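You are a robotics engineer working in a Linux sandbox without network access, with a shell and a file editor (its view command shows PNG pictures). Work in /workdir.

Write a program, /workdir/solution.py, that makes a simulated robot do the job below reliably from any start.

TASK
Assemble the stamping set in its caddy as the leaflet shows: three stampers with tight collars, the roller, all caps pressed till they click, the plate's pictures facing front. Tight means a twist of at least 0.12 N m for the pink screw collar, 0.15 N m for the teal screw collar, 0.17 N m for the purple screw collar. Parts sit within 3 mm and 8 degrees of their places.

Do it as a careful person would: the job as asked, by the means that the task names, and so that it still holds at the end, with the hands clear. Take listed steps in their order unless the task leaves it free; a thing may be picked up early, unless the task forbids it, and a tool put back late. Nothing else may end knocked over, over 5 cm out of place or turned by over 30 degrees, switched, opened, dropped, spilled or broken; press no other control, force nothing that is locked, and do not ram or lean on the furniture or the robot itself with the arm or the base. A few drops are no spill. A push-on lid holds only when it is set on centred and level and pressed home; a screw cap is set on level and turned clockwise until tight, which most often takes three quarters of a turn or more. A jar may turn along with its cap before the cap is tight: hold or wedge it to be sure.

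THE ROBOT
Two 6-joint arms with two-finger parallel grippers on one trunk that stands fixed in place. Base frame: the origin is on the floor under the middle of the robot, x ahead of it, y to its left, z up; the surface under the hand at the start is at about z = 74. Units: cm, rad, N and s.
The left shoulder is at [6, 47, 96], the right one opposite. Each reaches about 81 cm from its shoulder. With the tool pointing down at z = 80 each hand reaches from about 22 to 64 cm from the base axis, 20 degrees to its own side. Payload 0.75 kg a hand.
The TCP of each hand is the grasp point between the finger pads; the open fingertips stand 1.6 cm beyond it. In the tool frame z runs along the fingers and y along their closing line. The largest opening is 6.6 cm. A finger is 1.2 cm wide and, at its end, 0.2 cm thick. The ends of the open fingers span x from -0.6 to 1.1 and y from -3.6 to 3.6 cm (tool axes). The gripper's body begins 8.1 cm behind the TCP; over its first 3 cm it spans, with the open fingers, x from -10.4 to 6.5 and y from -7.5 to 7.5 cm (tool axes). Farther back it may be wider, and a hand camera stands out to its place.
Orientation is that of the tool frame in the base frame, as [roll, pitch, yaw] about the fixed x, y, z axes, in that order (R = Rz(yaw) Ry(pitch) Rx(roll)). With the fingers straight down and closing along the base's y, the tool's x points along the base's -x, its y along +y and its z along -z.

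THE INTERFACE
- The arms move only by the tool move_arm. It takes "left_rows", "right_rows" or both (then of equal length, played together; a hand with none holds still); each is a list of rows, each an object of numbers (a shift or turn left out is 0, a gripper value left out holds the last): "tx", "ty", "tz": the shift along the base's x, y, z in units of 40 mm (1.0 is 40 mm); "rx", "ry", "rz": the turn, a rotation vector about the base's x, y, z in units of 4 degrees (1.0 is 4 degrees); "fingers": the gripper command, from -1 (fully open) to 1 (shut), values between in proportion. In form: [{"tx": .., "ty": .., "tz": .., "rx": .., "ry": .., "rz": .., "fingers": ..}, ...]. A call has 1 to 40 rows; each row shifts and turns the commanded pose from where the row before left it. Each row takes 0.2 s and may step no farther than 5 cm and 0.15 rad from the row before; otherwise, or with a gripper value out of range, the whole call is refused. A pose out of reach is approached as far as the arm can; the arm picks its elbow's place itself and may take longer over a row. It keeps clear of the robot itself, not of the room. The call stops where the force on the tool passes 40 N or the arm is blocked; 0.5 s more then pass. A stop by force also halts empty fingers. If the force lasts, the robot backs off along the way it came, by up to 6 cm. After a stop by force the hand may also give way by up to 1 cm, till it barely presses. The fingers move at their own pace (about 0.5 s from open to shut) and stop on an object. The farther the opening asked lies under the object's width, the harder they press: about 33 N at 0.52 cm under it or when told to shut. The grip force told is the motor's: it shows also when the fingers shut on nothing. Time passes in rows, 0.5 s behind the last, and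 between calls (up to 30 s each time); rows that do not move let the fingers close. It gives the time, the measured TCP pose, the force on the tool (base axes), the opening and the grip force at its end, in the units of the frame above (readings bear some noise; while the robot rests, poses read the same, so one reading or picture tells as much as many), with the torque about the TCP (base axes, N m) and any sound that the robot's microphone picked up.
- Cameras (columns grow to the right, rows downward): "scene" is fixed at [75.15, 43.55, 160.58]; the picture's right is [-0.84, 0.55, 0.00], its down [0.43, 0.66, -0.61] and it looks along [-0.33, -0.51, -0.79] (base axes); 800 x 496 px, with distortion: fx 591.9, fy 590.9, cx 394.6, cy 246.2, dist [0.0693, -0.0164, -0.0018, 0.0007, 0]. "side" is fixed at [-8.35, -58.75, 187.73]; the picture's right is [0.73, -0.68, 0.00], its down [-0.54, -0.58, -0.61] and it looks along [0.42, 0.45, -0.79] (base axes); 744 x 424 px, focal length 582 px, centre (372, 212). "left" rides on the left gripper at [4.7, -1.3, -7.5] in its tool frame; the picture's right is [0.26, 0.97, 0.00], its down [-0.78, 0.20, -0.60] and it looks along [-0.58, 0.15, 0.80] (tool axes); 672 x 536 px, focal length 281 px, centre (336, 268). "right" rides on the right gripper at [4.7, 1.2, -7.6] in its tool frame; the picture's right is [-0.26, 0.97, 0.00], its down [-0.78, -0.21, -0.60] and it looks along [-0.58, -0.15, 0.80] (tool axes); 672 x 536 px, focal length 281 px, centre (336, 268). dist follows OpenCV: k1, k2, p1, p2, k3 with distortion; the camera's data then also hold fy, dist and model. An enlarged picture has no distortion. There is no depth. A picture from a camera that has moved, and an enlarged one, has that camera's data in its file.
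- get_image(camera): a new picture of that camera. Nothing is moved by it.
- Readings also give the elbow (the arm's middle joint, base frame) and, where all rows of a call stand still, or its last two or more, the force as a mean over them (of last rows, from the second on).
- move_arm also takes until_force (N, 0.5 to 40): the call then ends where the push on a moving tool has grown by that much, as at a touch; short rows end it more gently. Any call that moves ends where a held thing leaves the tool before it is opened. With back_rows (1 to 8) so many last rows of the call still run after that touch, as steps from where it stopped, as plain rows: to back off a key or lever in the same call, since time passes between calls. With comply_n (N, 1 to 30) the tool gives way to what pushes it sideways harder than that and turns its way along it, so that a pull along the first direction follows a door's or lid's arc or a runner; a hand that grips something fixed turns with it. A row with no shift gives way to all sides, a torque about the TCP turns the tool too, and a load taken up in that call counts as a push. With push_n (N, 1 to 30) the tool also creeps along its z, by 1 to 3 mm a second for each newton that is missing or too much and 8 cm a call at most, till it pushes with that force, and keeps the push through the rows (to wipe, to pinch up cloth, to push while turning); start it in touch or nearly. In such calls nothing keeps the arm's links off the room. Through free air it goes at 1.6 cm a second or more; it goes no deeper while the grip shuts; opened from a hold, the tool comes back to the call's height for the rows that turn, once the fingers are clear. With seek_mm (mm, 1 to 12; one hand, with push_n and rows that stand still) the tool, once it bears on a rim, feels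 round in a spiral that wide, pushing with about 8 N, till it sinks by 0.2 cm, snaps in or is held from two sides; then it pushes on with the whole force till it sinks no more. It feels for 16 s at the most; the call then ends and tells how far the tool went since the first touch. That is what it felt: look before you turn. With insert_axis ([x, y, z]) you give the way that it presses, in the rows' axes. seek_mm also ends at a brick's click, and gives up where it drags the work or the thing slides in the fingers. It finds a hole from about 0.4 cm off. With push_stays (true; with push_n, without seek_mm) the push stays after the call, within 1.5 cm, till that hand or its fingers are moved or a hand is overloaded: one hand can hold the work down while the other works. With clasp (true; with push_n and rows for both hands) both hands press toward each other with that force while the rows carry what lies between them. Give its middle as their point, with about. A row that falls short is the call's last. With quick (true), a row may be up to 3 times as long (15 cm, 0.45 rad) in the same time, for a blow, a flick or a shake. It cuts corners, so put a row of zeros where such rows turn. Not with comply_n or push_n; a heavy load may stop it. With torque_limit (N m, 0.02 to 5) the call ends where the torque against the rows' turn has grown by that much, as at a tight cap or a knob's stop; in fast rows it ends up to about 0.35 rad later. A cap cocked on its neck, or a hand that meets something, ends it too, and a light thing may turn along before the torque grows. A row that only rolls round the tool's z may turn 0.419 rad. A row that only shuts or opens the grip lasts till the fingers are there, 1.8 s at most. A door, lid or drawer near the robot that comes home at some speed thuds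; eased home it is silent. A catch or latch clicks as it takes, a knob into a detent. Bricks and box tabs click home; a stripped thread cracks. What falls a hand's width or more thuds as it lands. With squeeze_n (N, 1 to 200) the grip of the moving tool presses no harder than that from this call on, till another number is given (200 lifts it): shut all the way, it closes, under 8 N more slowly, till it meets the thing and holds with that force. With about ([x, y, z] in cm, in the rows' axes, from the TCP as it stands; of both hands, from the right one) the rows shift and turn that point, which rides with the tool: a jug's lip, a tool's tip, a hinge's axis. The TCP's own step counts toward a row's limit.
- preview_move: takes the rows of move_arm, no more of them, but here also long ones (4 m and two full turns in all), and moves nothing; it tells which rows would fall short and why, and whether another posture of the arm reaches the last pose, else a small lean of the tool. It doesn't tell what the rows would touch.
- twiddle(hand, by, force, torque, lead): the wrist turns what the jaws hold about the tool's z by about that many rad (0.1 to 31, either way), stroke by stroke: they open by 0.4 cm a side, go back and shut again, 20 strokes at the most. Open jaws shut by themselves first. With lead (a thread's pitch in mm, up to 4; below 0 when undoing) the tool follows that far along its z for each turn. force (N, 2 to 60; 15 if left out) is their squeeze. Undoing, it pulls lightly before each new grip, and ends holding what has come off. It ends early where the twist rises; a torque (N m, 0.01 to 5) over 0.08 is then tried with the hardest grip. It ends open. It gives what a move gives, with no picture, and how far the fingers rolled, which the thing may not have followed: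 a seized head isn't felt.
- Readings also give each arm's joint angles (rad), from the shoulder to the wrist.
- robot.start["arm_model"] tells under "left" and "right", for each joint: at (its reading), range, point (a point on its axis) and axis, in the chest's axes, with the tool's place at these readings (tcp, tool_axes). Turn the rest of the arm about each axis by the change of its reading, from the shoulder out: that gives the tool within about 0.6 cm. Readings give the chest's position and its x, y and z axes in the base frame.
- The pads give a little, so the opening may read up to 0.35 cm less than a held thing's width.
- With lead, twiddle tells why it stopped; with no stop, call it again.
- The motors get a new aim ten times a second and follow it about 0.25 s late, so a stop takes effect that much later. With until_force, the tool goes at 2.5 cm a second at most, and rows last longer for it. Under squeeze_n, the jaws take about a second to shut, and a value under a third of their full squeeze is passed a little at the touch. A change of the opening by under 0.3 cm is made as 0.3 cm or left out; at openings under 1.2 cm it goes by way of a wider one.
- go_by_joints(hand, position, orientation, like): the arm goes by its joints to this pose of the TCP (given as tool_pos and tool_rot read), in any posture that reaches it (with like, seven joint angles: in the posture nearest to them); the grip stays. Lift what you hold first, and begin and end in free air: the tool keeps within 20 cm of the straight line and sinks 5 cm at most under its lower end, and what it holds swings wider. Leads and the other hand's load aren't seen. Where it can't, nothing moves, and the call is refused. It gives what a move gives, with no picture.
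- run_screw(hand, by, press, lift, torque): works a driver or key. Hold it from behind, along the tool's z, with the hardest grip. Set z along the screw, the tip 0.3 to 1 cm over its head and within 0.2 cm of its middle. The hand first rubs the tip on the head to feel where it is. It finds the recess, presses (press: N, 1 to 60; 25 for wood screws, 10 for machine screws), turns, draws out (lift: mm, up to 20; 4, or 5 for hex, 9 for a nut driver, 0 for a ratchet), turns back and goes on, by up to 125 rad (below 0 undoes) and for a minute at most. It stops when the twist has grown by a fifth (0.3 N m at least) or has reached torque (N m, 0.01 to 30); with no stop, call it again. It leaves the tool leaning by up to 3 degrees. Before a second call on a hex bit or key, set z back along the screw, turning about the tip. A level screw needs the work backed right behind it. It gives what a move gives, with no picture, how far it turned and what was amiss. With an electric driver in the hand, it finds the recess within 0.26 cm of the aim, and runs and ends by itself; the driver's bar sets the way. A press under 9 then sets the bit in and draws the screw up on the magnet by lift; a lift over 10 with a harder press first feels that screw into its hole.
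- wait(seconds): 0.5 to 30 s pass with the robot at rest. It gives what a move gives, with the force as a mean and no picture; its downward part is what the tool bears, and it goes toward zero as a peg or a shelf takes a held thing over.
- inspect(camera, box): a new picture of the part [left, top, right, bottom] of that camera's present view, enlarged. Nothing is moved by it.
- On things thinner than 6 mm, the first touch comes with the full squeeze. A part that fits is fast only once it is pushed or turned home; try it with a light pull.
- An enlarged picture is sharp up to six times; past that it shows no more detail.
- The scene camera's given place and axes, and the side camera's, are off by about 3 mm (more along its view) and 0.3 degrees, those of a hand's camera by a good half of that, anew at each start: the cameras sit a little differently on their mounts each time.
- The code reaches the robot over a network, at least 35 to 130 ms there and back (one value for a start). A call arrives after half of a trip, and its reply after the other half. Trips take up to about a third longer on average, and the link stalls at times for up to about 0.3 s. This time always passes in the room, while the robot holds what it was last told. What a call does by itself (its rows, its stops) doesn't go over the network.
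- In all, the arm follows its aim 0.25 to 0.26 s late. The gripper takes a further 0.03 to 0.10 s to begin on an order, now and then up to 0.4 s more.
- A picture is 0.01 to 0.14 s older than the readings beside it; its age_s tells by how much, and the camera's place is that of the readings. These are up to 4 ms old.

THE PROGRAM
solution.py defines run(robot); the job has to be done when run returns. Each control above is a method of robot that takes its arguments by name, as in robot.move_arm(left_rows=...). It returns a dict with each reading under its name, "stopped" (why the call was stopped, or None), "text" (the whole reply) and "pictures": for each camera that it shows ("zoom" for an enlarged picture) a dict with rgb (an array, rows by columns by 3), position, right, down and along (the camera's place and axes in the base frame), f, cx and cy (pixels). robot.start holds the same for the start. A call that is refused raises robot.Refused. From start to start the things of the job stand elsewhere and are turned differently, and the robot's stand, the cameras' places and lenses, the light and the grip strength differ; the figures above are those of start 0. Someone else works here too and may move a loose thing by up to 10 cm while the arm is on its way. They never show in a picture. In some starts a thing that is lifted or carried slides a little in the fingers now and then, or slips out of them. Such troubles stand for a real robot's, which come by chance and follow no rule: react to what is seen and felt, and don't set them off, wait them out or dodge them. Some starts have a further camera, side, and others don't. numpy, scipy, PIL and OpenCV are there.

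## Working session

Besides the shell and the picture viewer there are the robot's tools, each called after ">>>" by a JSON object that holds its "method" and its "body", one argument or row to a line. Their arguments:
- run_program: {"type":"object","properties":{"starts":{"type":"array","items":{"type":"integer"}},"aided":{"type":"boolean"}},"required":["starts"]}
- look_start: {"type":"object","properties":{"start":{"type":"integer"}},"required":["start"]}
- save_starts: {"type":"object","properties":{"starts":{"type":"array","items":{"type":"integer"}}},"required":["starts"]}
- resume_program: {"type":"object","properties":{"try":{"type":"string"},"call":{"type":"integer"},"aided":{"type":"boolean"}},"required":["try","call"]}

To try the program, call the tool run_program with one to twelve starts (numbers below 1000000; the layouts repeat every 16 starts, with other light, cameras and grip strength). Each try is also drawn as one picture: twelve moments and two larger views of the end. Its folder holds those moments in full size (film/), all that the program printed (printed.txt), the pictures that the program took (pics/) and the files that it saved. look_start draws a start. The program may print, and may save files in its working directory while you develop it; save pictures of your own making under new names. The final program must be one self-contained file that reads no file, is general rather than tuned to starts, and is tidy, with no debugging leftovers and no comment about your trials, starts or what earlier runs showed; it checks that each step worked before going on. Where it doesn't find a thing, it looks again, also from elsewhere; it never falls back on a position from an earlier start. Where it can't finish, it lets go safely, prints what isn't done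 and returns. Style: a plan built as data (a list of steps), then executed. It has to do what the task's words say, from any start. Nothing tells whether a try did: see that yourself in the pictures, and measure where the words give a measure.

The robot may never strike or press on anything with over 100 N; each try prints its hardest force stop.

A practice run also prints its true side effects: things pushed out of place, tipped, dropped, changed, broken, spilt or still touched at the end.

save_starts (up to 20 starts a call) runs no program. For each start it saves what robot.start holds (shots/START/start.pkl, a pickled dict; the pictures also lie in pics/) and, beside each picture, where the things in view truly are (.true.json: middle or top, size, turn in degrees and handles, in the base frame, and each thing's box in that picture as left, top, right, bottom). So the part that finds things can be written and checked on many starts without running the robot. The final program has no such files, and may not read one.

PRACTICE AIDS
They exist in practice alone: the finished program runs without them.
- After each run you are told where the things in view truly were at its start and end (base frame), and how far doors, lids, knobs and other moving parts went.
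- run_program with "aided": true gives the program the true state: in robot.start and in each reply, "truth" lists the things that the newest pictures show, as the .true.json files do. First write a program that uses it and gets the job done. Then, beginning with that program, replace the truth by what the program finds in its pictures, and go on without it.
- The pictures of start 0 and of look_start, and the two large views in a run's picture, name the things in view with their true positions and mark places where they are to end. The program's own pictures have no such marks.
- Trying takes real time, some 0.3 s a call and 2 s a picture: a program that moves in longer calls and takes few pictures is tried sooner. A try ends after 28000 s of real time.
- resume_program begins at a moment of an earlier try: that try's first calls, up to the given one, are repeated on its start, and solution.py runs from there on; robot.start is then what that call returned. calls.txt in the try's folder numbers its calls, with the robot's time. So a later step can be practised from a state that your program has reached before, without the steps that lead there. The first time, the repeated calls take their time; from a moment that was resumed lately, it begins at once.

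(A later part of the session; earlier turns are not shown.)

```bash
cd /workdir; cat src/70_work.py; cat dev/rec.py
```

```text
# ---------------------------------------------------------------- the plan

@dataclass(frozen=True)
class Step:
    """What to do with a part. Its foot is to be at the seat, in the frame of its base (or of the caddy);
    it first meets the base higher by entry. Twist is the least that counts as tight, in N m."""
    action: str
    part: str
    base: str = None
    seat: tuple = (0, 0, 0)
    entry: float = 0.0
    twist: float = 0.0


STAMPERS = {'purple': 0.17, 'teal': 0.15, 'pink': 0.12}
THREAD_PITCH, THREAD_LENGTH = 0.2, 0.55
PLAN = [
    *(Step('put', f'{colour} barrel', None, (*SOCKETS[colour], -1.6), 1.6) for colour in STAMPERS),
    *(Step('put', f'{colour} jelly', f'{colour} barrel', (0, 0, 4.4), 0.8) for colour in STAMPERS),
    *(step for colour, twist in STAMPERS.items() for step in (
        Step('put', f'{colour} collar', f'{colour} barrel', (0, 0, 4.4 + THREAD_LENGTH), 1.2),
        Step('tighten', f'{colour} collar', f'{colour} barrel', (0, 0, 4.4), twist=twist))),
    *(step for colour in STAMPERS for step in (
        Step('put', f'{colour} cap', f'{colour} collar', (0, 0, 1.28), 0.9),
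        Step('press', f'{colour} cap', f'{colour} collar', (0, 0, 1.11)))),
    Step('put', 'handle', None, (*SOCKETS['yellow'], -2.0), 2.0),
    Step('put', 'roll', 'handle', (0, 0, 5.9), 5.7),
    Step('put', 'end cap', 'handle', (0, 0, 11.0), 0.6),
    Step('press', 'end cap', 'handle', (0, 0, 10.9)),
    Step('put', 'plate', None, (*SLOT_MIDDLE, -1.6), 1.6),
]
SQUEEZES = {'jelly': 15, 'cap': 20, 'roll': 20}


# ---------------------------------------------------------------- the work

class Assembler(Rig):
    """Carries out the steps."""

    def __init__(self, robot):
        super().__init__(robot)
        self.done, self.turned = [], {}

    def stack(self, spot, but=None):
        return tuple(part for part in self.scene.standing([but]) if part.placed and norm((part.middle - spot)[:2]) < 2)

    def seat_of(self, step):
        """Where a part's foot belongs, with its base as last seen; the seat is always upright."""
        base = self.scene.parts[step.base].pose if step.base else self.scene.caddy
        return make_pose(apply(base, np.array([step.seat], float))[0], self.scene.caddy[:3, :3])

    def seats_for(self, step):
        """The ways to set a part in. Far away, the plate is set in a little, leaning toward the robot, and slides home."""
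        seat = self.seat_of(step)
        seats = [Place(seat, step.entry, self.stack(seat[:3, 3]), is_seat=True)]
        if step.part == 'plate':
            for lean, depth in ((2, 1.2), (5, 0.85), (9, 0.7)):
                pose = seat @ shift((step.entry - 0.3) * Z) @ turn(Y, -rad(lean)) @ shift((0.3 - depth) * Z)
                seats.append(Place(pose, depth, value=0.4 * lean, is_seat=True))
        return seats

    def check_grip(self, hand, grip):
        if not -0.5 < hand.opening - grip.width < 0.35 or hand.opening < 0.04:
            raise Trouble(f'the fingers are {hand.opening:.1f} cm apart and do not hold the part')

    def let_go(self, hand, grip, rise):
        hand.relax()
        hand.set_fingers(opening_for(grip))
        hand.part = None
        hand.rise(rise)

    def pick(self, route):
        """Takes up a loose part; gives the grasp and the place that it came from."""
        part = route.part
        for _ in range(5):
            grasp = route.choose_grasp()
            hand, seen = grasp.hand, part.pose
            self.travel(hand, lookout(grasp.tool, grasp.rise + 2))
            hand.set_fingers(opening_for(grasp.grip))
            self.locate(hand, part)
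            if not part.shape.alike(seen, part.pose):
                continue
            grasp = route.choose_grasp()
            if grasp.hand is not hand or norm(twist_to(hand.pose, grasp.tool)[3:]) > 0.5:
                continue
            seen = part.pose
            hand.set_fingers(opening_for(grasp.grip))
            hand.land(shift(grasp.rise * Z) @ grasp.tool, tolerance=0.12, tries=2)
            self.locate(hand, part)
            if part.shape.alike(seen, part.pose):
                break
            hand.rise(2.0)
        else:
            raise Trouble(f'the {part.name} looks different each time')
        tool, origin = part.shape.carry_along(grasp.tool, seen, part.pose), route.origin()
        self.come_down(hand, tool, grasp.rise)
        hand.set_fingers(0.0, SQUEEZES.get(part.shape.kind, FULL_SQUEEZE))
        self.check_grip(hand, grasp.grip)
        hold = inv(hand.pose) @ part.pose
        hand.part, hand.hold = part, shift(-(hold @ np.r_[0, grasp.grip.aside, grasp.grip.height, 1])[1] * Y) @ hold
        self.measure_held(hand, self.look(hand), grounded=True)
        hand.glide(shift((origin.entry + 2.0) * Z) @ hand.pose, 0.6)
        self.check_grip(hand, grasp.grip)
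        self.measure_held(hand, self.look(hand))
        return grasp, origin

    @staticmethod
    def come_down(hand, tool, rise):
        """Brings the open fingers down round a part."""
        hand.land(shift(rise * Z) @ tool, tolerance=0.12, tries=2)
        hand.glide(shift(0.5 * Z) @ tool, 0.6)
        miss = apply(hand.pose, PAD[None])[0] - apply(tool, PAD[None])[0] - 0.5 * Z
        if miss[2] > 0.6:
            raise Trouble('the fingers have met something on the way down')
        hand.glide(shift(-miss) @ tool, 0.3)

    def line_up(self, hand, step, place, goal):
        """Holds the part just over its place, as the hand's camera sees both; gives the goal as it now stands."""
        for attempt in range(5):
            view = self.look(hand)
            self.measure_held(hand, view)
            if place.is_seat and step.base:
                base = self.scene.parts[step.base]
                sighting = self.measure_placed(view, base, base.pose)
                if sighting.support > 0.45:
                    base.pose = sighting.pose
                goal = make_pose(self.seat_of(step)[:3, 3], goal[:3, :3])
            over = shift((place.entry + 0.4) * Z) @ goal
            error = twist_to(over, hand.part.pose)
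            if attempt and norm(error[:2]) < 0.07 + 0.02 * attempt and abs(error[2]) < 0.25 and norm(error[3:]) < 0.035:
                break
            hand.land(over @ inv(hand.hold), hand.hold[:3, 3], tolerance=0.06 if place.is_seat else 0.3)
            if not place.is_seat:
                break
        return goal

    @staticmethod
    def height_over(hand, goal):
        return (hand.pose @ hand.hold)[2, 3] - goal[2, 3]

    def lower(self, hand, place, goal):
        """Lowers the held part gently; tells whether it went all the way."""
        tool = goal @ inv(hand.hold)
        for height in np.r_[np.arange(place.entry - 0.5, 0.25, -0.8), -0.1]:
            hand.glide(shift(height * Z) @ tool, 0.3)
            if self.height_over(hand, goal) - height > 0.45:
                hand.follow([hand.intent], push=4)
                if self.height_over(hand, goal) - height > 0.45:
                    return False
        if place.is_seat:
            hand.follow([hand.intent], push=4)
        return self.height_over(hand, goal) < 0.22

    def set_down(self, hand, grip, step, place, goal):
        """Brings the held part to a place and sets it in."""
        self.travel(hand, shift((place.entry + 2.0) * Z) @ goal @ inv(hand.hold))
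        for attempt in range(4):
            self.check_grip(hand, grip)
            goal = self.line_up(hand, step, place, goal)
            if self.lower(hand, place, goal) or not place.is_seat:
                return
            self.measure_held(hand, self.look(hand))
            if attempt and self.height_over(hand, goal) > 0.22:
                hand.relax()
                hand.feel_round(6)
            if self.height_over(hand, goal) < 0.22:
                return
            hand.relax()
            hand.glide(shift((place.entry + 1.2) * Z) @ goal @ inv(hand.hold), 0.6)
        raise Trouble(f'the {hand.part.name} does not go in')

    def put(self, step):
        part = self.scene.parts[step.part]
        if part.pose is None:
            raise Trouble(f'the {part.name} is not to be seen')
        route = Route(self.scene, self.hands, part, self.seats_for(step))
        for _ in range(5):
            grasp, origin = self.pick(route)
            hand = grasp.hand
            place, goal = route.choose_place(hand, grasp.grip, route.places + [origin])
            if place is None:
                place, goal = origin, origin.pose
            self.set_down(hand, grasp.grip, step, place, goal)
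            part.pose, part.placed = hand.pose @ hand.hold, place.is_seat
            if place.is_seat and part.shape.kind == 'collar':
                self.start_thread(hand, part)
            self.let_go(hand, grasp.grip, route.rise(place, grasp.grip))
            if place.is_seat:
                return self.check_seated(hand, step)
        raise Trouble(f'the {part.name} could not be brought to its place')

    def check_seated(self, hand, step):
        """Looks whether a part stands in its seat."""
        part, seat = self.scene.parts[step.part], self.seat_of(step)
        expected = make_pose(seat[:3, 3], set_upright(part.pose))
        hand.glide(hand.pose_at(hand.intent) @ shift(-1.0 * Z))
        view = self.look(hand)
        part.pose = expected
        sighting = self.measure_placed(view, part, expected)
        if sighting.support > 0.45:
            part.pose = sighting.pose

    def turn_about(self, hand, start, axis, angles):
        """Turns the hand clockwise from its start pose about the vertical through the axis, following the thread."""
        screwing = shift(axis - THREAD_PITCH * angles[:, None] / (2 * np.pi) * Z) @ turn(Z, -angles) @ shift(-axis)
        hand.follow(hand.joints_for(screwing @ start), 2.0, 0.1, push=2)

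    def start_thread(self, hand, collar):
        """Gives a collar that has just been set on its first turn, as far as the hand has room."""
        start, axis = hand.pose, collar.pose[:3, 3]
        angles = rad(np.arange(5, 61, 5))
        tools = shift(axis) @ turn(Z, -angles) @ shift(-axis) @ start
        costs = station_cost(self.scene, hand, tools, hand.opening + FINGER_ROOM, 3.0, self.stack(axis))
        angles = angles[np.isfinite(np.cumsum(costs))]
        hand.part, self.turned[collar] = None, 0.0
        if len(angles):
            self.turn_about(hand, start, axis, angles)
            self.turned[collar] = angles[-1]

    @staticmethod
    def resistance(hand):
        """The twist, in N m, that works against a clockwise turn."""
        return -hand.reading('moment') @ hand.pose[:3, 2]

    def stroke(self, hand, collar, axis, sweep, target):
        """Turns a gripped collar by up to the sweep; tells whether it has come tight."""
        start, angle, firm = hand.pose, 0.0, 0.0
        while angle < sweep - 0.01:
            near_end = self.turned[collar] > 2.0 * 2 * np.pi
            step = min(rad(3 if firm else 15 if near_end else 45), sweep - angle)
            self.turn_about(hand, start, axis, np.linspace(angle, angle + step, 7)[1:])
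            angle, self.turned[collar] = angle + step, self.turned[collar] + step
            resistance = self.resistance(hand)
            if resistance > target:
                return True
            firm = firm + step if resistance > 0.16 else 0.0
            if firm > rad(35):
                return True
        return False

    def tighten(self, step):
        collar = self.scene.parts[step.part]
        grip, stack = Grip(0.7, 2 * collar.shape.radius), self.stack(collar.middle)
        axis = self.seat_of(step)[:3, 3]
        hand, first, sweep = choose_stroke(self.scene, self.hands, axis + (grip.height + 0.2) * Z, opening_for(grip), stack)
        self.travel(hand, lookout(first, 4.5))
        hand.set_fingers(opening_for(grip))
        self.look(hand)
        hand.land(shift(2.5 * Z) @ first, tolerance=0.12, tries=2)
        sighting = self.measure_placed(self.look(hand), collar, collar.pose)
        centring = (sighting.pose[:3, 3] - axis) * [1, 1, 0] * (sighting.support > 0.45)
        axis, first = axis + centring, shift(centring - 0.2 * Z) @ first
        for count in itertools.count():
            left = max(THREAD_LENGTH - THREAD_PITCH * self.turned[collar] / (2 * np.pi), 0)
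            tool = shift(left * Z) @ first
            if count:
                back = shift(axis) @ turn(Z, np.linspace(-sweep, 0, 13)[1:]) @ shift(-axis) @ tool
                hand.follow(hand.joints_for(back))
            else:
                hand.glide(tool, 0.6)
            clockwise = np.r_[np.cross(-Z, tool[:3, 3] - axis), -Z] * rad(5)
            hand.land(tool, tolerance=0.15, tries=2, onward=clockwise)
            hand.set_fingers(0.0)
            self.check_grip(hand, grip)
            tight = self.stroke(hand, collar, axis, sweep, 2 * step.twist + 0.05)
            hand.relax()
            hand.set_fingers(opening_for(grip))
            if tight:
                break
            if self.turned[collar] > 5 * 2 * np.pi:
                raise Trouble(f'the {collar.name} does not come tight')
        hand.rise(3.0)
        self.check_seated(hand, step)

    def press(self, step):
        cap = self.scene.parts[step.part]
        top = apply(cap.pose, cap.shape.height * Z[None])[0]
        hand, tool = choose_press(self.scene, self.hands, top, self.stack(top))
        self.travel(hand, lookout(tool, 4.0))
        hand.set_fingers(0.0)
        self.look(hand)
        hand.land(shift(0.6 * Z) @ tool, FINGERTIP, tolerance=0.1, tries=3)
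        hand.glide(shift(-0.15 * Z) @ tool, 0.3)
        heard = len(self.link.sounds)
        for force in (8, 14, 19, 24, 28, 32):
            hand.follow([hand.intent], 0.5, push=force)
            if any('snap' in sound for sound in self.link.sounds[heard:]):
                break
        hand.follow([hand.intent], 0.8)
        hand.rise(2.5)
        hand.set_fingers(FULL_OPENING)
        if not any('snap' in sound for sound in self.link.sounds[heard:]):
            raise Trouble(f'the {cap.name} did not click')
        self.check_seated(hand, step)

    def back_off(self):
        """After trouble: puts down what is held, and takes the hands clear."""
        for hand in self.hands:
            if hand.parked:
                continue
            if hand.part:
                hand.part.pose, hand.part = None, None
            hand.relax()
            hand.set_fingers(min(hand.opening + FINGER_ROOM, FULL_OPENING))
            hand.rise(5.0)
            self.park(hand)

    def assemble(self):
        self.prepare()
        for step in PLAN:
            for attempt in range(4):
                try:
                    getattr(self, step.action)(step)
                    self.done.append(step)
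                    break
                except Trouble:
                    self.back_off()
                    self.survey()
        for hand in self.hands:
            self.park(hand)


def run(robot):
    assembler = Assembler(robot)
    assembler.assemble()
    for step in PLAN:
        if step not in assembler.done:
            print(f'not done: {step.action} the {step.part}')
import pickle, time, json, traceback, os
np.set_printoptions(precision=2, suppress=True, linewidth=220)
NAMES={'pink stamper barrel':'pink barrel','teal stamper barrel':'teal barrel','purple stamper barrel':'purple barrel','small jelly head':'pink jelly','medium jelly head':'teal jelly','large jelly head':'purple jelly','pink screw collar':'pink collar','teal screw collar':'teal collar','purple screw collar':'purple collar','pink dust cap':'pink cap','teal dust cap':'teal cap','purple dust cap':'purple cap','roller handle':'handle','refill roll':'roll','yellow end cap':'end cap','winter picture plate':'plate'}
class D:
    n=0; tr={}; looks=[]; log=None; A=None; off=np.zeros(3); cfg={}; troubles=[]; notes=[]
def say(*a): print(*a,file=D.log,flush=True)
def wrapm(cls,name,before=None,after=None):
    raw=cls.__dict__[name]; static=isinstance(raw,staticmethod); f=getattr(cls,name)
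    def g(*a,**k):
        if before: before(*a,**k)
        r=f(*a,**k)
        if after: after(r,*a,**k)
        return r
    setattr(cls,name,staticmethod(g) if static else g)
def terr(part,pose=None):
    t=D.tr.get(part.name); pose=part.pose if pose is None else pose
    if not t or pose is None: return ''
    e=part.shape.middle_at(pose)-D.off-t['centre']; s=' err %s tilt %.0f/%d'%(e,np.degrees(np.arccos(np.clip(pose[2,2],-1,1))),t['tilt'])
    if part.shape.kind=='barrel' and t['tilt']<30: s+=' dyaw %.0f'%wrap(np.degrees(heading(pose[:3,0]))-t['yaw']-30,60)
    return s
def on_call(r,link,control,**k):
    D.n+=1
    if 'truth' in r: D.tr.update({NAMES.get(t['name'],t['name']):t for t in r['truth']})
    h=[l for l in r.get('text','').split('\n') if l.startswith('heard') or 'short' in l]
    if r.get('stopped') or h: say('   #%d'%D.n,control,'STOP' if r.get('stopped') else '',(r.get('stopped') or '')[:110],' / '.join(h)[:150])
wrapm(Link,'call',after=on_call)
def snapshot(A): return {n:(None if p.pose is None else p.pose.copy(),p.placed,p.score) for n,p in A.scene.parts.items()}
def on_look(v,A,h):
    D.looks.append(dict(n=D.n,hand=h.name,pose=v.pose,tool=h.pose,opening=h.opening,parts=snapshot(A),truth=dict(D.tr),caddy=A.scene.caddy,leaflet=A.scene.leaflet,held=h.part and h.part.name,off=D.off,q=h.q))
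    e=twist_to(h.model.predict(h.q)[0],v.pose)
    if not h.model.sightings or not np.allclose(h.model.sightings[-1][0],h.q): say('   #%d look %s: not registered'%(D.n,h.name))
    elif norm(e[:3])>.25: say('   #%d look %s fix'%(D.n,h.name),e[:3],np.degrees(e[3:]))
wrapm(Rig,'look',after=on_look)
def on_caddy(A,*a,**k):
    c=A.scene.caddy[:3,3]; D.off=c-np.r_[np.round((c[:2]-[53.5,-2])/5)*5+[53.5,-2],77.2]; D.t=time.time()
def on_survey(r,A,*a,**k):
    say(' #%d survey %.0fs'%(D.n,time.time()-D.t),'caddy',A.scene.caddy[:3,3],'leaflet',None if A.scene.leaflet is None else A.scene.leaflet[:2,3])
    for n,p in A.scene.parts.items():
        t=D.tr.get(n)
        if p.placed: continue
        if p.pose is None: say('    LOST',n,t and t['centre'])
        elif p.score<.7 or p.pose[2,2]<.98 or (t and norm(p.middle-D.off-t['centre'])>.6): say('    %s %s s%.2f az %.0f'%(n,p.middle,p.score,np.degrees(heading(p.pose[:3,2]))),terr(p))
wrapm(Rig,'survey',on_caddy,on_survey)
wrapm(Rig,'locate',after=lambda r,A,h,p,*a,**k: say('  #%d locate s%.2f'%(D.n,p.score),p.middle,terr(p)))
wrapm(Rig,'measure_held',after=lambda r,A,h,v,**k: say('  #%d held s%.2f sup%.2f w%.2f'%(D.n,r.score,r.support,h.opening),'foot',h.hold[:3,3],terr(h.part)))
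wrapm(Rig,'measure_placed',after=lambda r,A,v,p,pose,*a,**k: say('  #%d placed %s s%.2f sup%.2f moved'%(D.n,p.name,r.score,r.support),r.pose[:3,3]-pose[:3,3],terr(p,r.pose)))
def tool_text(h,T): return '%s tilt %.0f az %.0f camz %.1f q %s'%(h.name,np.degrees(np.arccos(-T[2,2])),np.degrees(heading(T[:3,2])),T[2,0],h.solve(T))
wrapm(Route,'choose_grasp',lambda R:setattr(D,'t',time.time()),lambda g,R: say('  grasp',tool_text(g.hand,g.tool),'h%.1f'%g.grip.height,'rise %.1f'%g.rise,len(R.places),'%.1fs'%(time.time()-D.t)))
wrapm(Route,'choose_place',after=lambda r,R,h,g,P: say('  place','NONE' if r[0] is None else ('seat' if r[0].is_seat else 'rest %s up %s v%.1f'%(r[1][:3,3],r[1][:3,2],r[0].value))+' '+tool_text(h,r[1]@inv(h.hold))))
_land=Hand.land
def land(h,goal,point=PAD,*a,**k):
    n=D.n; _land(h,goal,point,*a,**k); e=(apply(h.pose,point[None])-apply(goal,point[None]))[0]
    if norm(e[:2])>.15 or D.cfg.get('verbose'): say('     land',(D.n-n)//2,e,'trim',(h.trim*1e3).round())
Hand.land=land
wrapm(Assembler,'lower',lambda A,h,p,g: say('  #%d lower from'%D.n,(h.pose@h.hold)[:3,3]-g[:3,3],np.degrees(twist_to(g,h.pose@h.hold)[3:]).round(1)),
      lambda r,A,h,p,g: say('  #%d lowered'%D.n,r,(h.pose@h.hold)[:3,3]-g[:3,3],'F',h.reading('contact_force')))
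wrapm(Assembler,'resistance',after=lambda r,h: D.notes.append('%.2f'%r))
def on_stroke(r,A,h,c,*a): say('  #%d stroke %.0f w%.2f'%(D.n,np.degrees(A.turned[c]),h.opening),' '.join(D.notes),'TIGHT' if r else ''); D.notes.clear()
wrapm(Assembler,'stroke',after=on_stroke)
def save_state(A,i):
    hs=[({k:v for k,v in h.__dict__.items() if k not in('link','model','part')},h.model.__dict__) for h in A.hands]
    pickle.dump((D.n,hs,A.scene.caddy,A.scene.leaflet,snapshot(A),[PLAN.index(s) for s in A.done],{p.name:v for p,v in A.turned.items()},A.fixed_cameras,D.off,D.tr),open(f'state{i}_{D.n}.pkl','wb'))
def load_state(robot,path):
    D.n,hs,cad,lf,snap,done,turned,cams,D.off,D.tr=pickle.load(open(path,'rb'))
    A=Assembler.__new__(Assembler); A.link=Link(robot); A.hands=[]; A.fixed_cameras=cams
    for a,b in hs:
        h=Hand.__new__(Hand); h.__dict__.update(a); h.link=A.link; h.part=None; h.model=ArmModel.__new__(ArmModel); h.model.__dict__.update(b); A.hands.append(h)
    A.scene=Scene(cad); A.scene.leaflet=lf; A.finder=Finder(A.scene)
    for n,(pose,pl,sc) in snap.items(): p=A.scene.parts[n]; p.pose,p.placed,p.score=pose,pl,sc
    A.done=[PLAN[i] for i in done]; A.turned={A.scene.parts[n]:v for n,v in turned.items()}; A.prepare=lambda:None
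    return A
class Halt(Exception): pass
def wrap_action(name):
    f=getattr(Assembler,name)
    def g(A,step):
        i=PLAN.index(step)
        if i<D.cfg.get('first',0) or i in D.cfg.get('skip',[]): return
        if i>D.cfg.get('last',99): raise Halt()
        save_state(A,i); say('STEP %d %s %s #%d t%.0f'%(i,name,step.part,D.n,A.link.reading['time']))
        try: f(A,step)
        except Trouble as t:
            say(' TROUBLE #%d'%D.n,t); D.troubles.append('%d#%d %s'%(i,D.n,str(t)[:70]))
            if len(D.troubles)>=D.cfg.get('troubles',99): raise Halt()
            raise
        t=D.tr.get(step.part)
        if t: say('  => truth',t['centre'],'tilt',t['tilt'],'yaw',t['yaw'],'off seat',np.array(t['centre'])+D.off-A.seat_of(step)[:3,3]-A.scene.parts[step.part].shape.middle)
    setattr(Assembler,name,g)
for _n in('put','tighten','press'): wrap_action(_n)
def run(robot):
    D.log=open('log.txt','w'); D.cfg=CFG; t0=time.time()
    D.tr={NAMES.get(t['name'],t['name']):t for t in robot.start.get('truth',[])}
    A=load_state(robot,CFG['state']) if CFG.get('state') else Assembler(robot)
    try: A.assemble()
    except Halt: pass
    except Exception: say(traceback.format_exc()); print(traceback.format_exc()[-600:])
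    pickle.dump(D.looks,open('looks.pkl','wb'))
    print('done',len(A.done),'of',len(PLAN),'calls',D.n,'real %.0f'%(time.time()-t0),D.troubles)
```

```bash
cd /workdir; ls runs/021_start1 | head -50; cat runs/021_start1/log.txt | cut -c1-170 | head -150
```

```text
calls.txt
film
film.png
log.txt
looks.pkl
pics
printed.txt
solution.py
state0_47.pkl
state10_660.pkl
state11_707.pkl
state12_839.pkl
state13_882.pkl
state14_900.pkl
state15_946.pkl
state16_962.pkl
state17_1019.pkl
state18_1038.pkl
state19_1087.pkl
state1_86.pkl
state20_1133.pkl
state21_1168.pkl
state22_1186.pkl
state22_1212.pkl
state22_1235.pkl
state2_134.pkl
state3_183.pkl
state4_223.pkl
state5_272.pkl
state6_320.pkl
state7_358.pkl
state8_483.pkl
state9_522.pkl
 #47 survey 56s caddy [48.85 -2.89 77.2 ] leaflet [68.73  4.39]
    pink jelly [42.64 29.68 74.88] s0.63 az -100  err [-0.   -0.74 -0.02] tilt 100/99
    roll [ 47.45 -33.28  76.79] s0.86 az -100  err [ 0.2  -1.1  -0.41] tilt 0/0
    plate [ 32.21 -13.29  77.72] s0.82 az 29  err [-0.54 -0.9  -0.08] tilt 11/2
STEP 0 put purple barrel #47 t58
  grasp left tilt 29 az -131 camz -0.5 q [-0.62  0.49  1.9  -0.67  0.91  2.09] h4.4 rise 2.3 1 0.4s
  #52 locate s0.78 [32.67 15.57 77.44]  err [ 0.03 -0.14  0.04] tilt 0/0 dyaw -0
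  grasp left tilt 30 az -131 camz -0.5 q [-0.61  0.5   1.9  -0.68  0.92  2.09] h4.4 rise 2.3 1 0.5s
  #56 locate s0.75 [32.66 15.55 77.33]  err [ 0.01 -0.16 -0.07] tilt 1/0 dyaw -0
   #62 look left: not registered
  #62 held s0.82 sup0.74 w4.09 foot [2.6  0.06 4.68]  err [ 0.02 -0.22 -0.04] tilt 1/0 dyaw -0
  #64 held s0.77 sup0.69 w4.09 foot [2.61 0.07 4.68]  err [ 0.06 -0.21  0.01] tilt 1/1 dyaw -0
  place seat left tilt 31 az -75 camz -0.5 q [-0.84  0.98  0.92 -0.33  0.78  0.6 ]
  #68 held s0.64 sup0.51 w4.09 foot [2.62 0.05 4.65]  err [ 0.11 -0.09 -0.02] tilt 0/0 dyaw -0
  #77 held s0.64 sup0.50 w4.09 foot [2.63 0.04 4.63]  err [ 0.04 -0.13  0.04] tilt 0/0 dyaw 0
  #77 lower from [0.03 0.06 2.04] [-0.1  0.3  0.2]
  #81 lowered True [ 0.07 -0.11  0.01] F [ 5.8 -6.9  7.5]
  #86 placed purple barrel s0.73 sup0.66 moved [ 0.   -0.03  0.02]  err [ 0.03 -0.08  0.02] tilt 1/0 dyaw 0
  => truth [46.6, -5.3, 78.2] tilt 0 yaw 30.0 off seat [-0.  0. -0.]
STEP 1 put teal barrel #86 t142
  grasp left tilt 21 az -79 camz -0.4 q [-0.21  0.77  1.32 -0.43  0.94  1.36] h4.4 rise 2.3 1 0.3s
  #91 locate s0.73 [57.78 28.37 77.28]  err [ 0.04 -0.14 -0.12] tilt 1/0 dyaw -0
  grasp left tilt 23 az -81 camz -0.4 q [-0.2   0.77  1.33 -0.48  0.95  1.43] h4.4 rise 2.3 1 0.4s
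  #95 locate s0.73 [57.75 28.47 77.21]  err [ 0.   -0.04 -0.19] tilt 2/0 dyaw -1
   #101 look left: not registered
  #101 held s0.72 sup0.59 w3.22 foot [ 1.93 -0.07  5.05]  err [-0.01 -0.19 -0.15] tilt 1/1 dyaw -1
   #103 look left: not registered
  #103 held s0.76 sup0.64 w3.22 foot [ 1.97 -0.07  5.01]  err [ 0.02 -0.14 -0.17] tilt 2/2 dyaw -1
  place seat left tilt 23 az -87 camz -0.4 q [-0.75  0.88  1.08 -0.34  0.92  0.95]
  #107 held s0.66 sup0.66 w3.22 foot [ 2.02 -0.04  4.98]  err [-0.01 -0.17 -0.03] tilt 1/1 dyaw -0
  #116 held s0.70 sup0.69 w3.22 foot [ 2.04 -0.06  4.96]  err [-0.02 -0.24  0.03] tilt 0/2 dyaw -0
  #125 held s0.69 sup0.68 w3.22 foot [ 2.04 -0.04  4.97]  err [-0.02 -0.21  0.02] tilt 0/2 dyaw -0
  #125 lower from [-0.   -0.01  2.02] [ 0.  -0.4 -0. ]
  #129 lowered True [ 0.   -0.15 -0.01] F [ 4.9 -4.4 10.5]
  #134 placed teal barrel s0.76 sup0.70 moved [ 0.01 -0.07  0.06]  err [ 0.01 -0.11  0.06] tilt 1/0 dyaw -0
  => truth [46.6, 1.9, 78.2] tilt 0 yaw -90.0 off seat [ 0.  0. -0.]
STEP 2 put pink barrel #134 t211
  grasp left tilt 30 az -70 camz -0.5 q [-0.59  1.03  0.85 -0.4   0.87  0.8 ] h4.4 rise 2.3 1 0.1s
  #139 locate s0.94 [57.43  5.29 77.44]  err [-0.01 -0.03  0.04] tilt 0/0 dyaw -4
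  grasp left tilt 30 az -73 camz -0.5 q [-0.57  1.03  0.84 -0.43  0.9   0.86] h4.4 rise 2.3 1 0.1s
  #145 locate s0.88 [57.42  5.3  77.52]  err [-0.03 -0.01  0.12] tilt 0/0 dyaw 1
   #151 look left: not registered
  #151 held s0.86 sup0.78 w2.49 foot [ 2.67 -0.    4.64]  err [0.03 0.   0.11] tilt 0/0 dyaw 1
  #153 held s0.91 sup0.86 w2.49 foot [ 2.68 -0.01  4.63]  err [ 0.01 -0.04  0.15] tilt 1/0 dyaw 1
  place seat left tilt 30 az 11 camz -0.5 q [-0.92  0.76  1.35  0.62  0.88 -1.51]
  #157 held s0.78 sup0.74 w2.49 foot [2.7  0.03 4.64]  err [-0.04 -0.01  0.15] tilt 0/1 dyaw 1
  #166 held s0.84 sup0.85 w2.49 foot [2.71 0.03 4.84]  err [ 0.15  0.06 -0.02] tilt 2/0 dyaw 1
  #173 held s0.76 sup0.76 w2.49 foot [2.7  0.02 4.85]  err [0.18 0.02 0.03] tilt 0/3 dyaw 1
  #173 lower from [0.   0.03 2.13] [ 0.1 -0.4 -0. ]
  #178 lowered True [0.11 0.07 0.  ] F [ 0.9 -0.7  8.4]
  #183 placed pink barrel s0.78 sup0.74 moved [0.01 0.02 0.02]  err [0.1  0.05 0.02] tilt 2/0 dyaw 0
  => truth [46.6, 8.3, 78.2] tilt 0 yaw 150.0 off seat [ 0.  0. -0.]
STEP 3 put purple jelly #183 t282
  grasp left tilt 30 az 92 camz -0.5 q [-0.72  0.91  1.19  0.37  1.43 -2.49] h1.8 rise 2.3 1 0.5s
   #188 look left: not registered
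  #188 locate s0.78 [45.98 21.24 76.09]  err [-0.06  0.03  0.09] tilt 0/0
  grasp left tilt 30 az 91 camz -0.5 q [-0.72  0.89  1.21  0.38  1.42 -2.48] h1.8 rise 2.3 1 0.5s
     land 2 [ 0.03 -0.19  0.19] trim [-1.  8.  3.  2.  8. -5.]
   #194 look left: not registered
  #194 locate s0.77 [45.98 21.25 76.08]  err [-0.06  0.03  0.08] tilt 0/0
   #202 look left: not registered
  #202 held s0.75 sup0.94 w2.97 foot [1.19 0.04 2.52]  err [-0.05  0.11  0.01] tilt 1/1
   #204 look left: not registered
  #204 held s0.66 sup0.81 w2.97 foot [1.19 0.04 2.54]  err [-0.02  0.07  0.07] tilt 1/1
  place seat left tilt 30 az -74 camz -0.5 q [-0.85  0.96  0.88 -0.3   0.84  0.57]
  #208 held s0.62 sup0.94 w2.97 foot [1.18 0.01 2.53]  err [ 0.02 -0.06  0.09] tilt 1/1
  #208 placed purple barrel s0.78 sup0.79 moved [-0.01  0.01 -0.01]  err [ 0.02 -0.05  0.01] tilt 1/0 dyaw -0
  #215 held s0.69 sup0.93 w2.97 foot [1.2  0.01 2.51]  err [ 0.04 -0.08  0.08] tilt 0/1
  #215 placed purple barrel s0.63 sup0.71 moved [ 0.   -0.01  0.01]  err [ 0.02 -0.08  0.02] tilt 1/0 dyaw 0
  #215 lower from [-0.    0.03  1.21] [-0.3 -0.   0. ]
  #218 lowered True [0.02 0.02 0.04] F [-4.1  5.   9.7]
  #223 placed purple jelly s0.77 sup0.88 moved [0.03 0.04 0.04]  err [ 0.08 -0.07  0.11] tilt 0/0
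  => truth [46.6, -5.3, 81.2] tilt 0 yaw 82.0 off seat [-0.04  0.12 -0.07]
STEP 4 put teal jelly #223 t344
  grasp left tilt 22 az 72 camz -0.4 q [-0.77  0.48  2.02  0.45  0.86 -2.41] h1.8 rise 2.3 1 0.5s
   #228 look left: not registered
  #228 locate s0.69 [35.28 27.33 76.04]  err [0.03 0.01 0.04] tilt 2/0
  grasp left tilt 24 az 72 camz -0.4 q [-0.79  0.48  2.01  0.47  0.9  -2.47] h1.8 rise 2.3 1 0.5s
   #234 look left: not registered
  #234 locate s0.72 [35.26 27.32 76.05]  err [0.01 0.01 0.05] tilt 1/0
   #240 look left: not registered
  #240 held s0.83 sup0.85 w2.24 foot [1.21 0.04 2.45]  err [ 0.05 -0.05  0.07] tilt 1/1
   #242 look left: not registered
  #242 held s0.63 sup0.67 w2.21 foot [1.21 0.04 2.46]  err [0.09 0.01 0.03] tilt 1/1
  place seat left tilt 24 az -111 camz -0.4 q [-0.71  0.98  0.82 -0.43  1.21  1.3 ]
  #246 held s0.59 sup0.89 w2.21 foot [1.23 0.04 2.44]  err [ 0.02 -0.07  0.07] tilt 1/0
  #246 placed teal barrel s0.73 sup0.75 moved [-0.    0.01 -0.01]  err [-0.01 -0.07  0.05] tilt 1/0 dyaw -0
  #255 held s0.61 sup0.96 w2.21 foot [1.25 0.03 2.41]  err [-0.06 -0.04  0.08] tilt 0/0
  #255 placed teal barrel s0.59 sup0.65 moved [-0.   -0.01  0.  ]  err [-0.01 -0.1   0.05] tilt 1/0 dyaw -0
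  #264 held s0.60 sup0.96 w2.21 foot [1.26 0.02 2.39]  err [-0.02  0.02  0.17] tilt 0/1
  #264 placed teal barrel s0.60 sup0.67 moved [-0. -0.  0.]  err [-0.02 -0.1   0.05] tilt 1/0 dyaw -0
  #264 lower from [-0.    0.04  1.27] [0.1 0.2 0.1]
  #267 lowered True [0.09 0.03 0.04] F [ 6.2 -3.9  9.5]
  #272 placed teal jelly s0.73 sup0.94 moved [0.05 0.02 0.04]  err [0.03 0.   0.14] tilt 1/0
  => truth [46.6, 1.8, 81.2] tilt 0 yaw -58.0 off seat [ 0.03  0.02 -0.1 ]
STEP 5 put pink jelly #272 t422
  grasp left tilt 42 az -101 camz -0.7 q [-0.08  0.65  1.93 -0.98  0.94  2.38] h1.6 rise 2.9 66 9.1s
  #277 locate s0.95 [47.04 33.32 74.98]  err [0.1  0.01 0.08] tilt 99/99
  grasp left tilt 39 az 110 camz -0.6 q [-0.51  0.92  1.28  0.42  1.49 -2.62] h1.6 rise 2.8 66 0.1s
   #282 look left: not registered
  #282 locate s0.60 [46.82 33.46 74.85]  err [-0.12  0.14 -0.05] tilt 98/99
  grasp left tilt 38 az 106 camz -0.6 q [-0.52  0.89  1.34  0.44  1.43 -2.59] h1.6 rise 2.8 66 0.1s
   #288 look left: not registered
  #288 locate s0.64 [46.86 33.49 74.84]  err [-0.08  0.18 -0.06] tilt 98/99
   #294 look left: not registered
  #294 held s0.61 sup0.79 w1.82 foot [-0.87  0.04  1.79]  err [-0.07 -0.01 -0.02] tilt 99/99
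   #296 look left: not registered
  #296 held s0.71 sup0.85 w1.82 foot [-0.89  0.05  1.8 ]  err [-0.08  0.07  0.03] tilt 98/99
  place seat left tilt 61 az -112 camz 0.9 q [-0.42  0.94  1.24 -1.16  1.25 -1.07]
  #300 held s0.56 sup0.72 w1.82 foot [-0.88  0.04  1.77]  err [-0.06 -0.04  0.09] tilt 0/0
  #300 placed pink barrel s0.73 sup0.71 moved [-0. -0.  0.]  err [0.08 0.04 0.02] tilt 2/0 dyaw 0
  #305 held s0.47 sup0.70 w1.82 foot [-0.89  0.04  1.74]  err [-0.03 -0.06  0.09] tilt 1/0
  #305 placed pink barrel s0.60 sup0.56 moved [-0.01 -0.01  0.01]  err [0.04 0.   0.03] tilt 1/0 dyaw -0
  #312 held s0.57 sup0.85 w1.82 foot [-0.89  0.05  1.73]  err [-0.03  0.01  0.09] tilt 0/1
  #312 placed pink barrel s0.68 sup0.68 moved [-0.01 -0.01  0.01]  err [ 0.02 -0.05  0.03] tilt 1/0 dyaw -0
  #312 lower from [0.03 0.09 1.31] [ 0.2 -0.2  0.2]
  #315 lowered True [ 0.12 -0.04  0.22] F [-7.9  3.7 10. ]
  #320 placed pink jelly s0.46 sup0.76 moved [-0.02  0.05 -0.01]  err [-0.07 -0.01  0.08] tilt 1/0
  => truth [46.7, 8.3, 81.2] tilt 0 yaw 163.0 off seat [ 0.05  0.08 -0.08]
STEP 6 put purple collar #320 t502
  grasp right tilt 15 az -87 camz -0.3 q [ 0.75  0.65  1.66 -0.25  1.02  2.47] h1.1 rise 2.1 1 0.5s
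   #328 look right: not registered
  #328 locate s0.93 [ 39.96 -22.08  75.65]  err [0.12 0.01 0.05] tilt 0/0
  grasp right tilt 15 az -91 camz -0.3 q [ 0.74  0.66  1.63 -0.23  1.06  2.51] h1.1 rise 2.1 1 0.6s
   #332 look right: not registered
  #332 locate s0.93 [ 39.97 -22.12  75.64]  err [ 0.13 -0.03  0.04] tilt 0/0
   #338 look right: not registered
  #338 held s0.94 sup0.98 w4.65 foot [ 0.7  -0.    1.82]  err [0.16 0.02 0.05] tilt 1/0
   #340 look right: not registered
  #340 held s0.90 sup0.95 w4.65 foot [0.69 0.   1.81]  err [ 0.19 -0.06  0.1 ] tilt 2/1
  place seat right tilt 14 az 37 camz -0.2 q [ 0.81  0.8   1.15 -0.06  0.96  0.28]
  #344 held s0.70 sup0.88 w4.65 foot [0.72 0.01 1.84]  err [0.05 0.01 0.03] tilt 0/1
  #344 placed purple barrel s0.70 sup0.98 moved [0.   0.02 0.01]  err [ 0.06 -0.02  0.03] tilt 1/0 dyaw 0
  #349 held s0.69 sup0.89 w4.65 foot [ 0.72 -0.    1.85]  err [0.06 0.02 0.05] tilt 0/1
  #349 placed purple barrel s0.63 sup0.85 moved [ 0.01  0.   -0.01]  err [ 0.06 -0.02  0.02] tilt 1/0 dyaw 0
  #349 lower from [ 0.06 -0.05  1.58] [ 0.2 -0.3  0.1]
  #352 lowered True [0.05 0.02 0.04] F [ 0.4 -0.6  9.7]
  #358 placed purple collar s0.74 sup0.93 moved [-0.03 -0.   -0.01]  err [ 0.07 -0.02 -0.04] tilt 0/0
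  => truth [46.6, -5.3, 81.4] tilt 0 yaw -24.0 off seat [-0.1   0.02  0.03]
STEP 7 tighten purple collar #358 t562
     land 2 [0.19 0.12 0.31] trim [ 1. -5. 18. -1. -7. -1.]
  #368 placed purple collar s0.61 sup0.65 moved [-0.06  0.09  0.04]  err [-0.    0.08  0.  ] tilt 1/0
     land 2 [ 0.01 -0.15 -0.01] trim [ 1. -0.  1.  0.  1.  0.]
  #377 stroke 165 w4.76 0.00 0.05 0.02 
  #386 stroke 270 w4.76 0.04 0.02 0.02 
  #395 stroke 375 w4.70 -0.02 0.03 -0.01 
  #404 stroke 480 w4.79 0.02 -0.00 -0.01 
  #415 stroke 585 w4.65 0.01 0.04 0.01 
  #424 stroke 690 w4.79 0.03 0.00 0.05 
  #435 stroke 795 w4.65 0.02 0.03 -0.00 -0.00 0.04 
```

```bash
cd /workdir; cat dev/dv.py dev/util.py dev/t7.py dev/t5.py; ls dev shots
```

```text
from lib import *
import pickle,time,glob,json
from util import load,truth,sheet
np.set_printoptions(precision=2,suppress=True,linewidth=200)
def dots(im,uv,col=(0,255,0),r=1.):
    for u in np.clip(uv,-1e3,1e4): cv2.circle(im,(int(u[0]*16),int(u[1]*16)),int(16*r),col,-1,cv2.LINE_AA,4)
    return im
def shot(s,cam='scene'):
    p=pickle.load(open(f'/workdir/shots/{s}/start.pkl','rb'))['pictures'][cam]
    return View(p,upright_pose(camera_of(p)))
def pics(run):
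    P=pickle.load(open(glob.glob(f'/workdir/runs/{run:03d}_*/pics.pkl')[0],'rb'))
    for p in P: p['pic']['rgb']=cv2.imdecode(p['pic']['png'],1)
    return P
def tag(im,t):
    im=np.ascontiguousarray(im).copy(); cv2.putText(im,t,(4,14),0,.5,(255,255,0),1,cv2.LINE_AA); return im
def rpics(d):
    P=pickle.load(open(f'/workdir/runs/{d}/pics.pkl','rb'))
    for p in P: p['pic']['rgb']=cv2.imdecode(p['pic']['png'],1)
    return P
import json, numpy as np, cv2, pickle, glob
from PIL import Image
def load(path):
    path=path.replace('.png','').replace('.json','')
    c=json.load(open(path+'.json'))
    for k in ('position','right','down','along','dist'):
        if k in c: c[k]=np.array(c[k],float)
    c['rgb']=np.array(Image.open(path+'.png').convert('RGB'))
    return c
def Rc(c): return np.array([c['right'],c['down'],c['along']]).T
def K(c): return np.array([[c['f'],0,c['cx']],[0,c.get('fy',c['f']),c['cy']],[0,0,1.]])
def ray(c,uv):
    uv=np.array(uv,float).reshape(-1,1,2)
    n=cv2.undistortPoints(uv,K(c),c.get('dist',np.zeros(5))).reshape(-1,2)
    return np.c_[n,np.ones(len(n))]@Rc(c).T
def onz(c,uv,z):
    d=ray(c,uv); t=(z-c['position'][2])/d[:,2]
    return c['position']+d*t[:,None]
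def proj(c,P):
    P=(np.array(P,float).reshape(-1,3)-c['position'])@Rc(c)
    return cv2.projectPoints(P,np.zeros(3),np.zeros(3),K(c),c.get('dist',np.zeros(5)))[0].reshape(-1,2)
def truth(s):
    T={}
    for f in glob.glob(f'/workdir/shots/{s}/pics/*.true.json'):
        for t in json.load(open(f))['things']: T[t['name']]=t
    return T
def ortho(c,z,x0,x1,y0,y1,s):
    # picture: up = +x, left = +y
    xs=x1-(np.arange(int((x1-x0)*s))+.5)/s; ys=y1-(np.arange(int((y1-y0)*s))+.5)/s
    X,Y=np.meshgrid(xs,ys,indexing='ij')
    uv=proj(c,np.c_[X.ravel(),Y.ravel(),np.full(X.size,z)]).reshape(X.shape+(2,)).astype(np.float32)
    return cv2.remap(c['rgb'],uv[...,0],uv[...,1],cv2.INTER_CUBIC)
def sheet(ims,cols,path,scale=1):
    ims=[Image.fromarray(i) if isinstance(i,np.ndarray) else i for i in ims]
    if scale!=1: ims=[i.resize((int(i.width*scale),int(i.height*scale)),Image.LANCZOS) for i in ims]
    w=max(i.width for i in ims);h=max(i.height for i in ims)
    W=Image.new('RGB',(w*cols,h*((len(ims)+cols-1)//cols)))
    for j,i in enumerate(ims): W.paste(i,((j%cols)*w,(j//cols)*h))
    W.save(path)
def grid(im,x0,x1,y0,y1,s,step=1):
    im=im.copy()
    for x in np.arange(np.ceil(x0),x1,step):
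        v=int((x1-x)*s); cv2.line(im,(0,v),(12,v),(255,255,0),1); cv2.putText(im,'%g'%x,(14,v+4),0,.35,(255,255,0),1)
    for y in np.arange(np.ceil(y0),y1,step):
        u=int((y1-y)*s); cv2.line(im,(u,0),(u,12),(255,255,0),1); cv2.putText(im,'%g'%y,(u-6,24),0,.35,(255,255,0),1)
    return im
def plot(series,w=520,h=260,title=''):
    im=np.full((h,w,3),255,np.uint8); cols=[(0,0,0),(220,0,0),(0,150,0),(0,0,220),(200,120,0),(160,0,160),(0,160,160)]
    al=np.concatenate([np.ravel(s) for s in series]); lo,hi=al.min(),al.max()+1e-9
    for t in np.linspace(lo,hi,5):
        y=int(h-10-(t-lo)/(hi-lo)*(h-30)); cv2.line(im,(40,y),(w,y),(225,225,225)); cv2.putText(im,'%.1f'%t,(0,y+3),0,.35,(0,0,0))
    for s,c in zip(series,cols):
        P=np.c_[45+np.arange(len(s))*(w-55)/max(len(s)-1,1),h-10-(np.array(s)-lo)/(hi-lo)*(h-30)].astype(int)
        cv2.polylines(im,[P],False,c,1,cv2.LINE_AA)
        for p in P: cv2.circle(im,tuple(int(v) for v in p),2,c,-1)
    cv2.putText(im,title,(50,12),0,.45,(0,0,0)); return im
from dv import *
from t4 import NAMES
import sys
class FH:
    def __init__(s,n):
        s.name=n; s.left=1 if n=='left' else -1; s.parked=True; s.model=ArmModel(np.array([6,47.*s.left,96]),shift([4.7,-1.3*s.left,-7.5]))
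def true_scene(s):
    tr={NAMES[k]:v for k,v in truth(s).items()}; v=shot(s); c=find_caddy(v); cad=shift(np.r_[np.round((c[:2,3]-[53.5,-2])/5)*5+[53.5,-2],77.2]); sc=Scene(cad)
    sc.leaflet=find_leaflet([v],c)
    for n,p in sc.parts.items():
        t=tr.get(n)
        if not t: print('   unseen',n); continue
        c=np.array(t['centre']); az=rad(t['yaw']-90)
        if t['tilt']>30:
            if compass(az)@(c-cad[:3,3]+[5,0,0])<0: az+=np.pi
            p.pose=p.shape.resting(sc.ground(c),rad(t['tilt']),az)
        else: p.pose=shift(c-p.shape.middle)@turn(Z,rad(t['yaw']+30*('barrel' in n)+90*(n=='plate')))
    return sc
def txt(h,T): return '%s t%.0f az%.0f cz%.1f'%(h.name[0],np.degrees(np.arccos(-T[2,2])),np.degrees(heading(T[:3,2])),T[2,0])
if __name__=='__main__':
  H=[FH('left'),FH('right')]
  for s in map(int,sys.argv[1:]):
    sc=true_scene(s); A=Assembler.__new__(Assembler); A.scene=sc; print(s,sc.caddy[:2,3],sc.leaflet is not None and sc.leaflet[:2,3]); out=[]; t0=time.time()
    for st in PLAN:
        p=sc.parts[st.part]; seat=A.seat_of(st)
        try:
          if st.action=='put' and p.pose is not None:
            R=Route(sc,H,p,A.seats_for(st)); line=st.part+':'
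            for k in range(4):
                g=R.choose_grasp(); h=g.hand; h.hold=inv(g.tool)@p.pose; c0=R.cost(h,R.origin(),g.tool[None],g.grip)[0]; pl,goal=R.choose_place(h,g.grip,R.places+[R.origin()]); T=goal@inv(h.hold)
                c1=R.cost(h,pl,T[None],g.grip)[0]; line+=' [%s h%.1f c%.1f -> %s c%.1f v%.1f]'%(txt(h,g.tool),g.grip.height,c0,txt(h,T),c1,pl.value); p.pose=goal
                if pl.is_seat: break
            if k or st.part=="plate" or c0+c1>(4 if p.shape.kind!='collar' else 5): print('   ',line)
          elif st.action=='tighten':
            h,f,sw=choose_stroke(sc,H,seat[:3,3]+.9*Z,6.6,A.stack(seat[:3,3])); out.append(txt(h,f)+' sw%.0f'%np.degrees(sw))
          elif st.action=='press':
            h,f=choose_press(sc,H,seat[:3,3]+p.shape.height*Z,A.stack(seat[:3,3]))
        except Trouble as t: print('    TROUBLE',t)
        p.pose=seat; p.placed=True
    print('   ',out,'%.0fs'%(time.time()-t0))
from t4 import *
def parked_hulls():
    out=[]
    for sg in(1,-1):
        sh=np.array([6,47.*sg,96]); p=np.array([24,27.*sg,102]); T=shift(p)@tool_frame(heading(p-sh),0.)@shift(-PAD); q=joints_of(shift(-sh)@T)
        e,w,_=chain(q); J=sh+np.array([np.zeros(3),e,w])
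        out+=[np.r_[a+5.5*BOX_CORNERS,b+5.5*BOX_CORNERS] for a,b in zip(J,J[1:])]
        out+=[apply(T,b.mean(0)+BOX_CORNERS*(b[1]-b[0]+2)/2) for b in GRIPPER_BOXES]+[apply(T,finger_corners(6.6,k)) for k in(-1,1)]
    return out
def views(P,cam):
    cad=P[0]['caddy']
    if cam=='hand': return [hv(p) for p in P if p['tag'] in('wide','cal')]
    if cam=='cal': return [hv(p) for p in P if p['tag'] in('cal',)]
    f=[p for p in P if p['tag']==cam]
    if not f: return []
    v=View(f[0]['pic'],f[0]['pose']); register(v,cad,np.diag(np.r_[[.4]*3,[.006]*3]**2)); V=[View(p['pic'],v.pose) for p in P if p['tag']==cam+' tile']
    for v in V:
        for h in parked_hulls(): v.hide(h,3)
    return V
if __name__=='__main__':
  for s in map(int,sys.argv[2:]):
    P=rpics(f'020_start{s}'); cad=P[0]['caddy']; tr=P[-1]['truth']; t=time.time()
    sc=Scene(cad); sc.leaflet=find_leaflet(views(P,'cal'),cad)
    Finder(sc).search([views(P,c) for c in sys.argv[1].split(',')],list(sc.parts.values())); print(s,'%.1fs'%(time.time()-t),end=''); report(sc,tr)
dev:
an1.py
an2.py
an3.py
an4.py
an5.py
an6.py
an7.py
an8.py
an9.py
base.py
cad.py
cal1.py
cal2.py
cal3.py
dv.py
lib.py
m1.py
m10.py
m2.py
m3.py
m4.py
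m5.py
m6.py
m7.py
m8.py
m9.py
prof.py
rec.py
rig.py
shp.py
shp2.py
t1.py
t2.py
t3.py
t4.py
t5.py
t6.py
t7.py
t8.py
util.py

shots:
0
1
10
11
12
13
14
15
2
3
4
5
6
7
8
9
```

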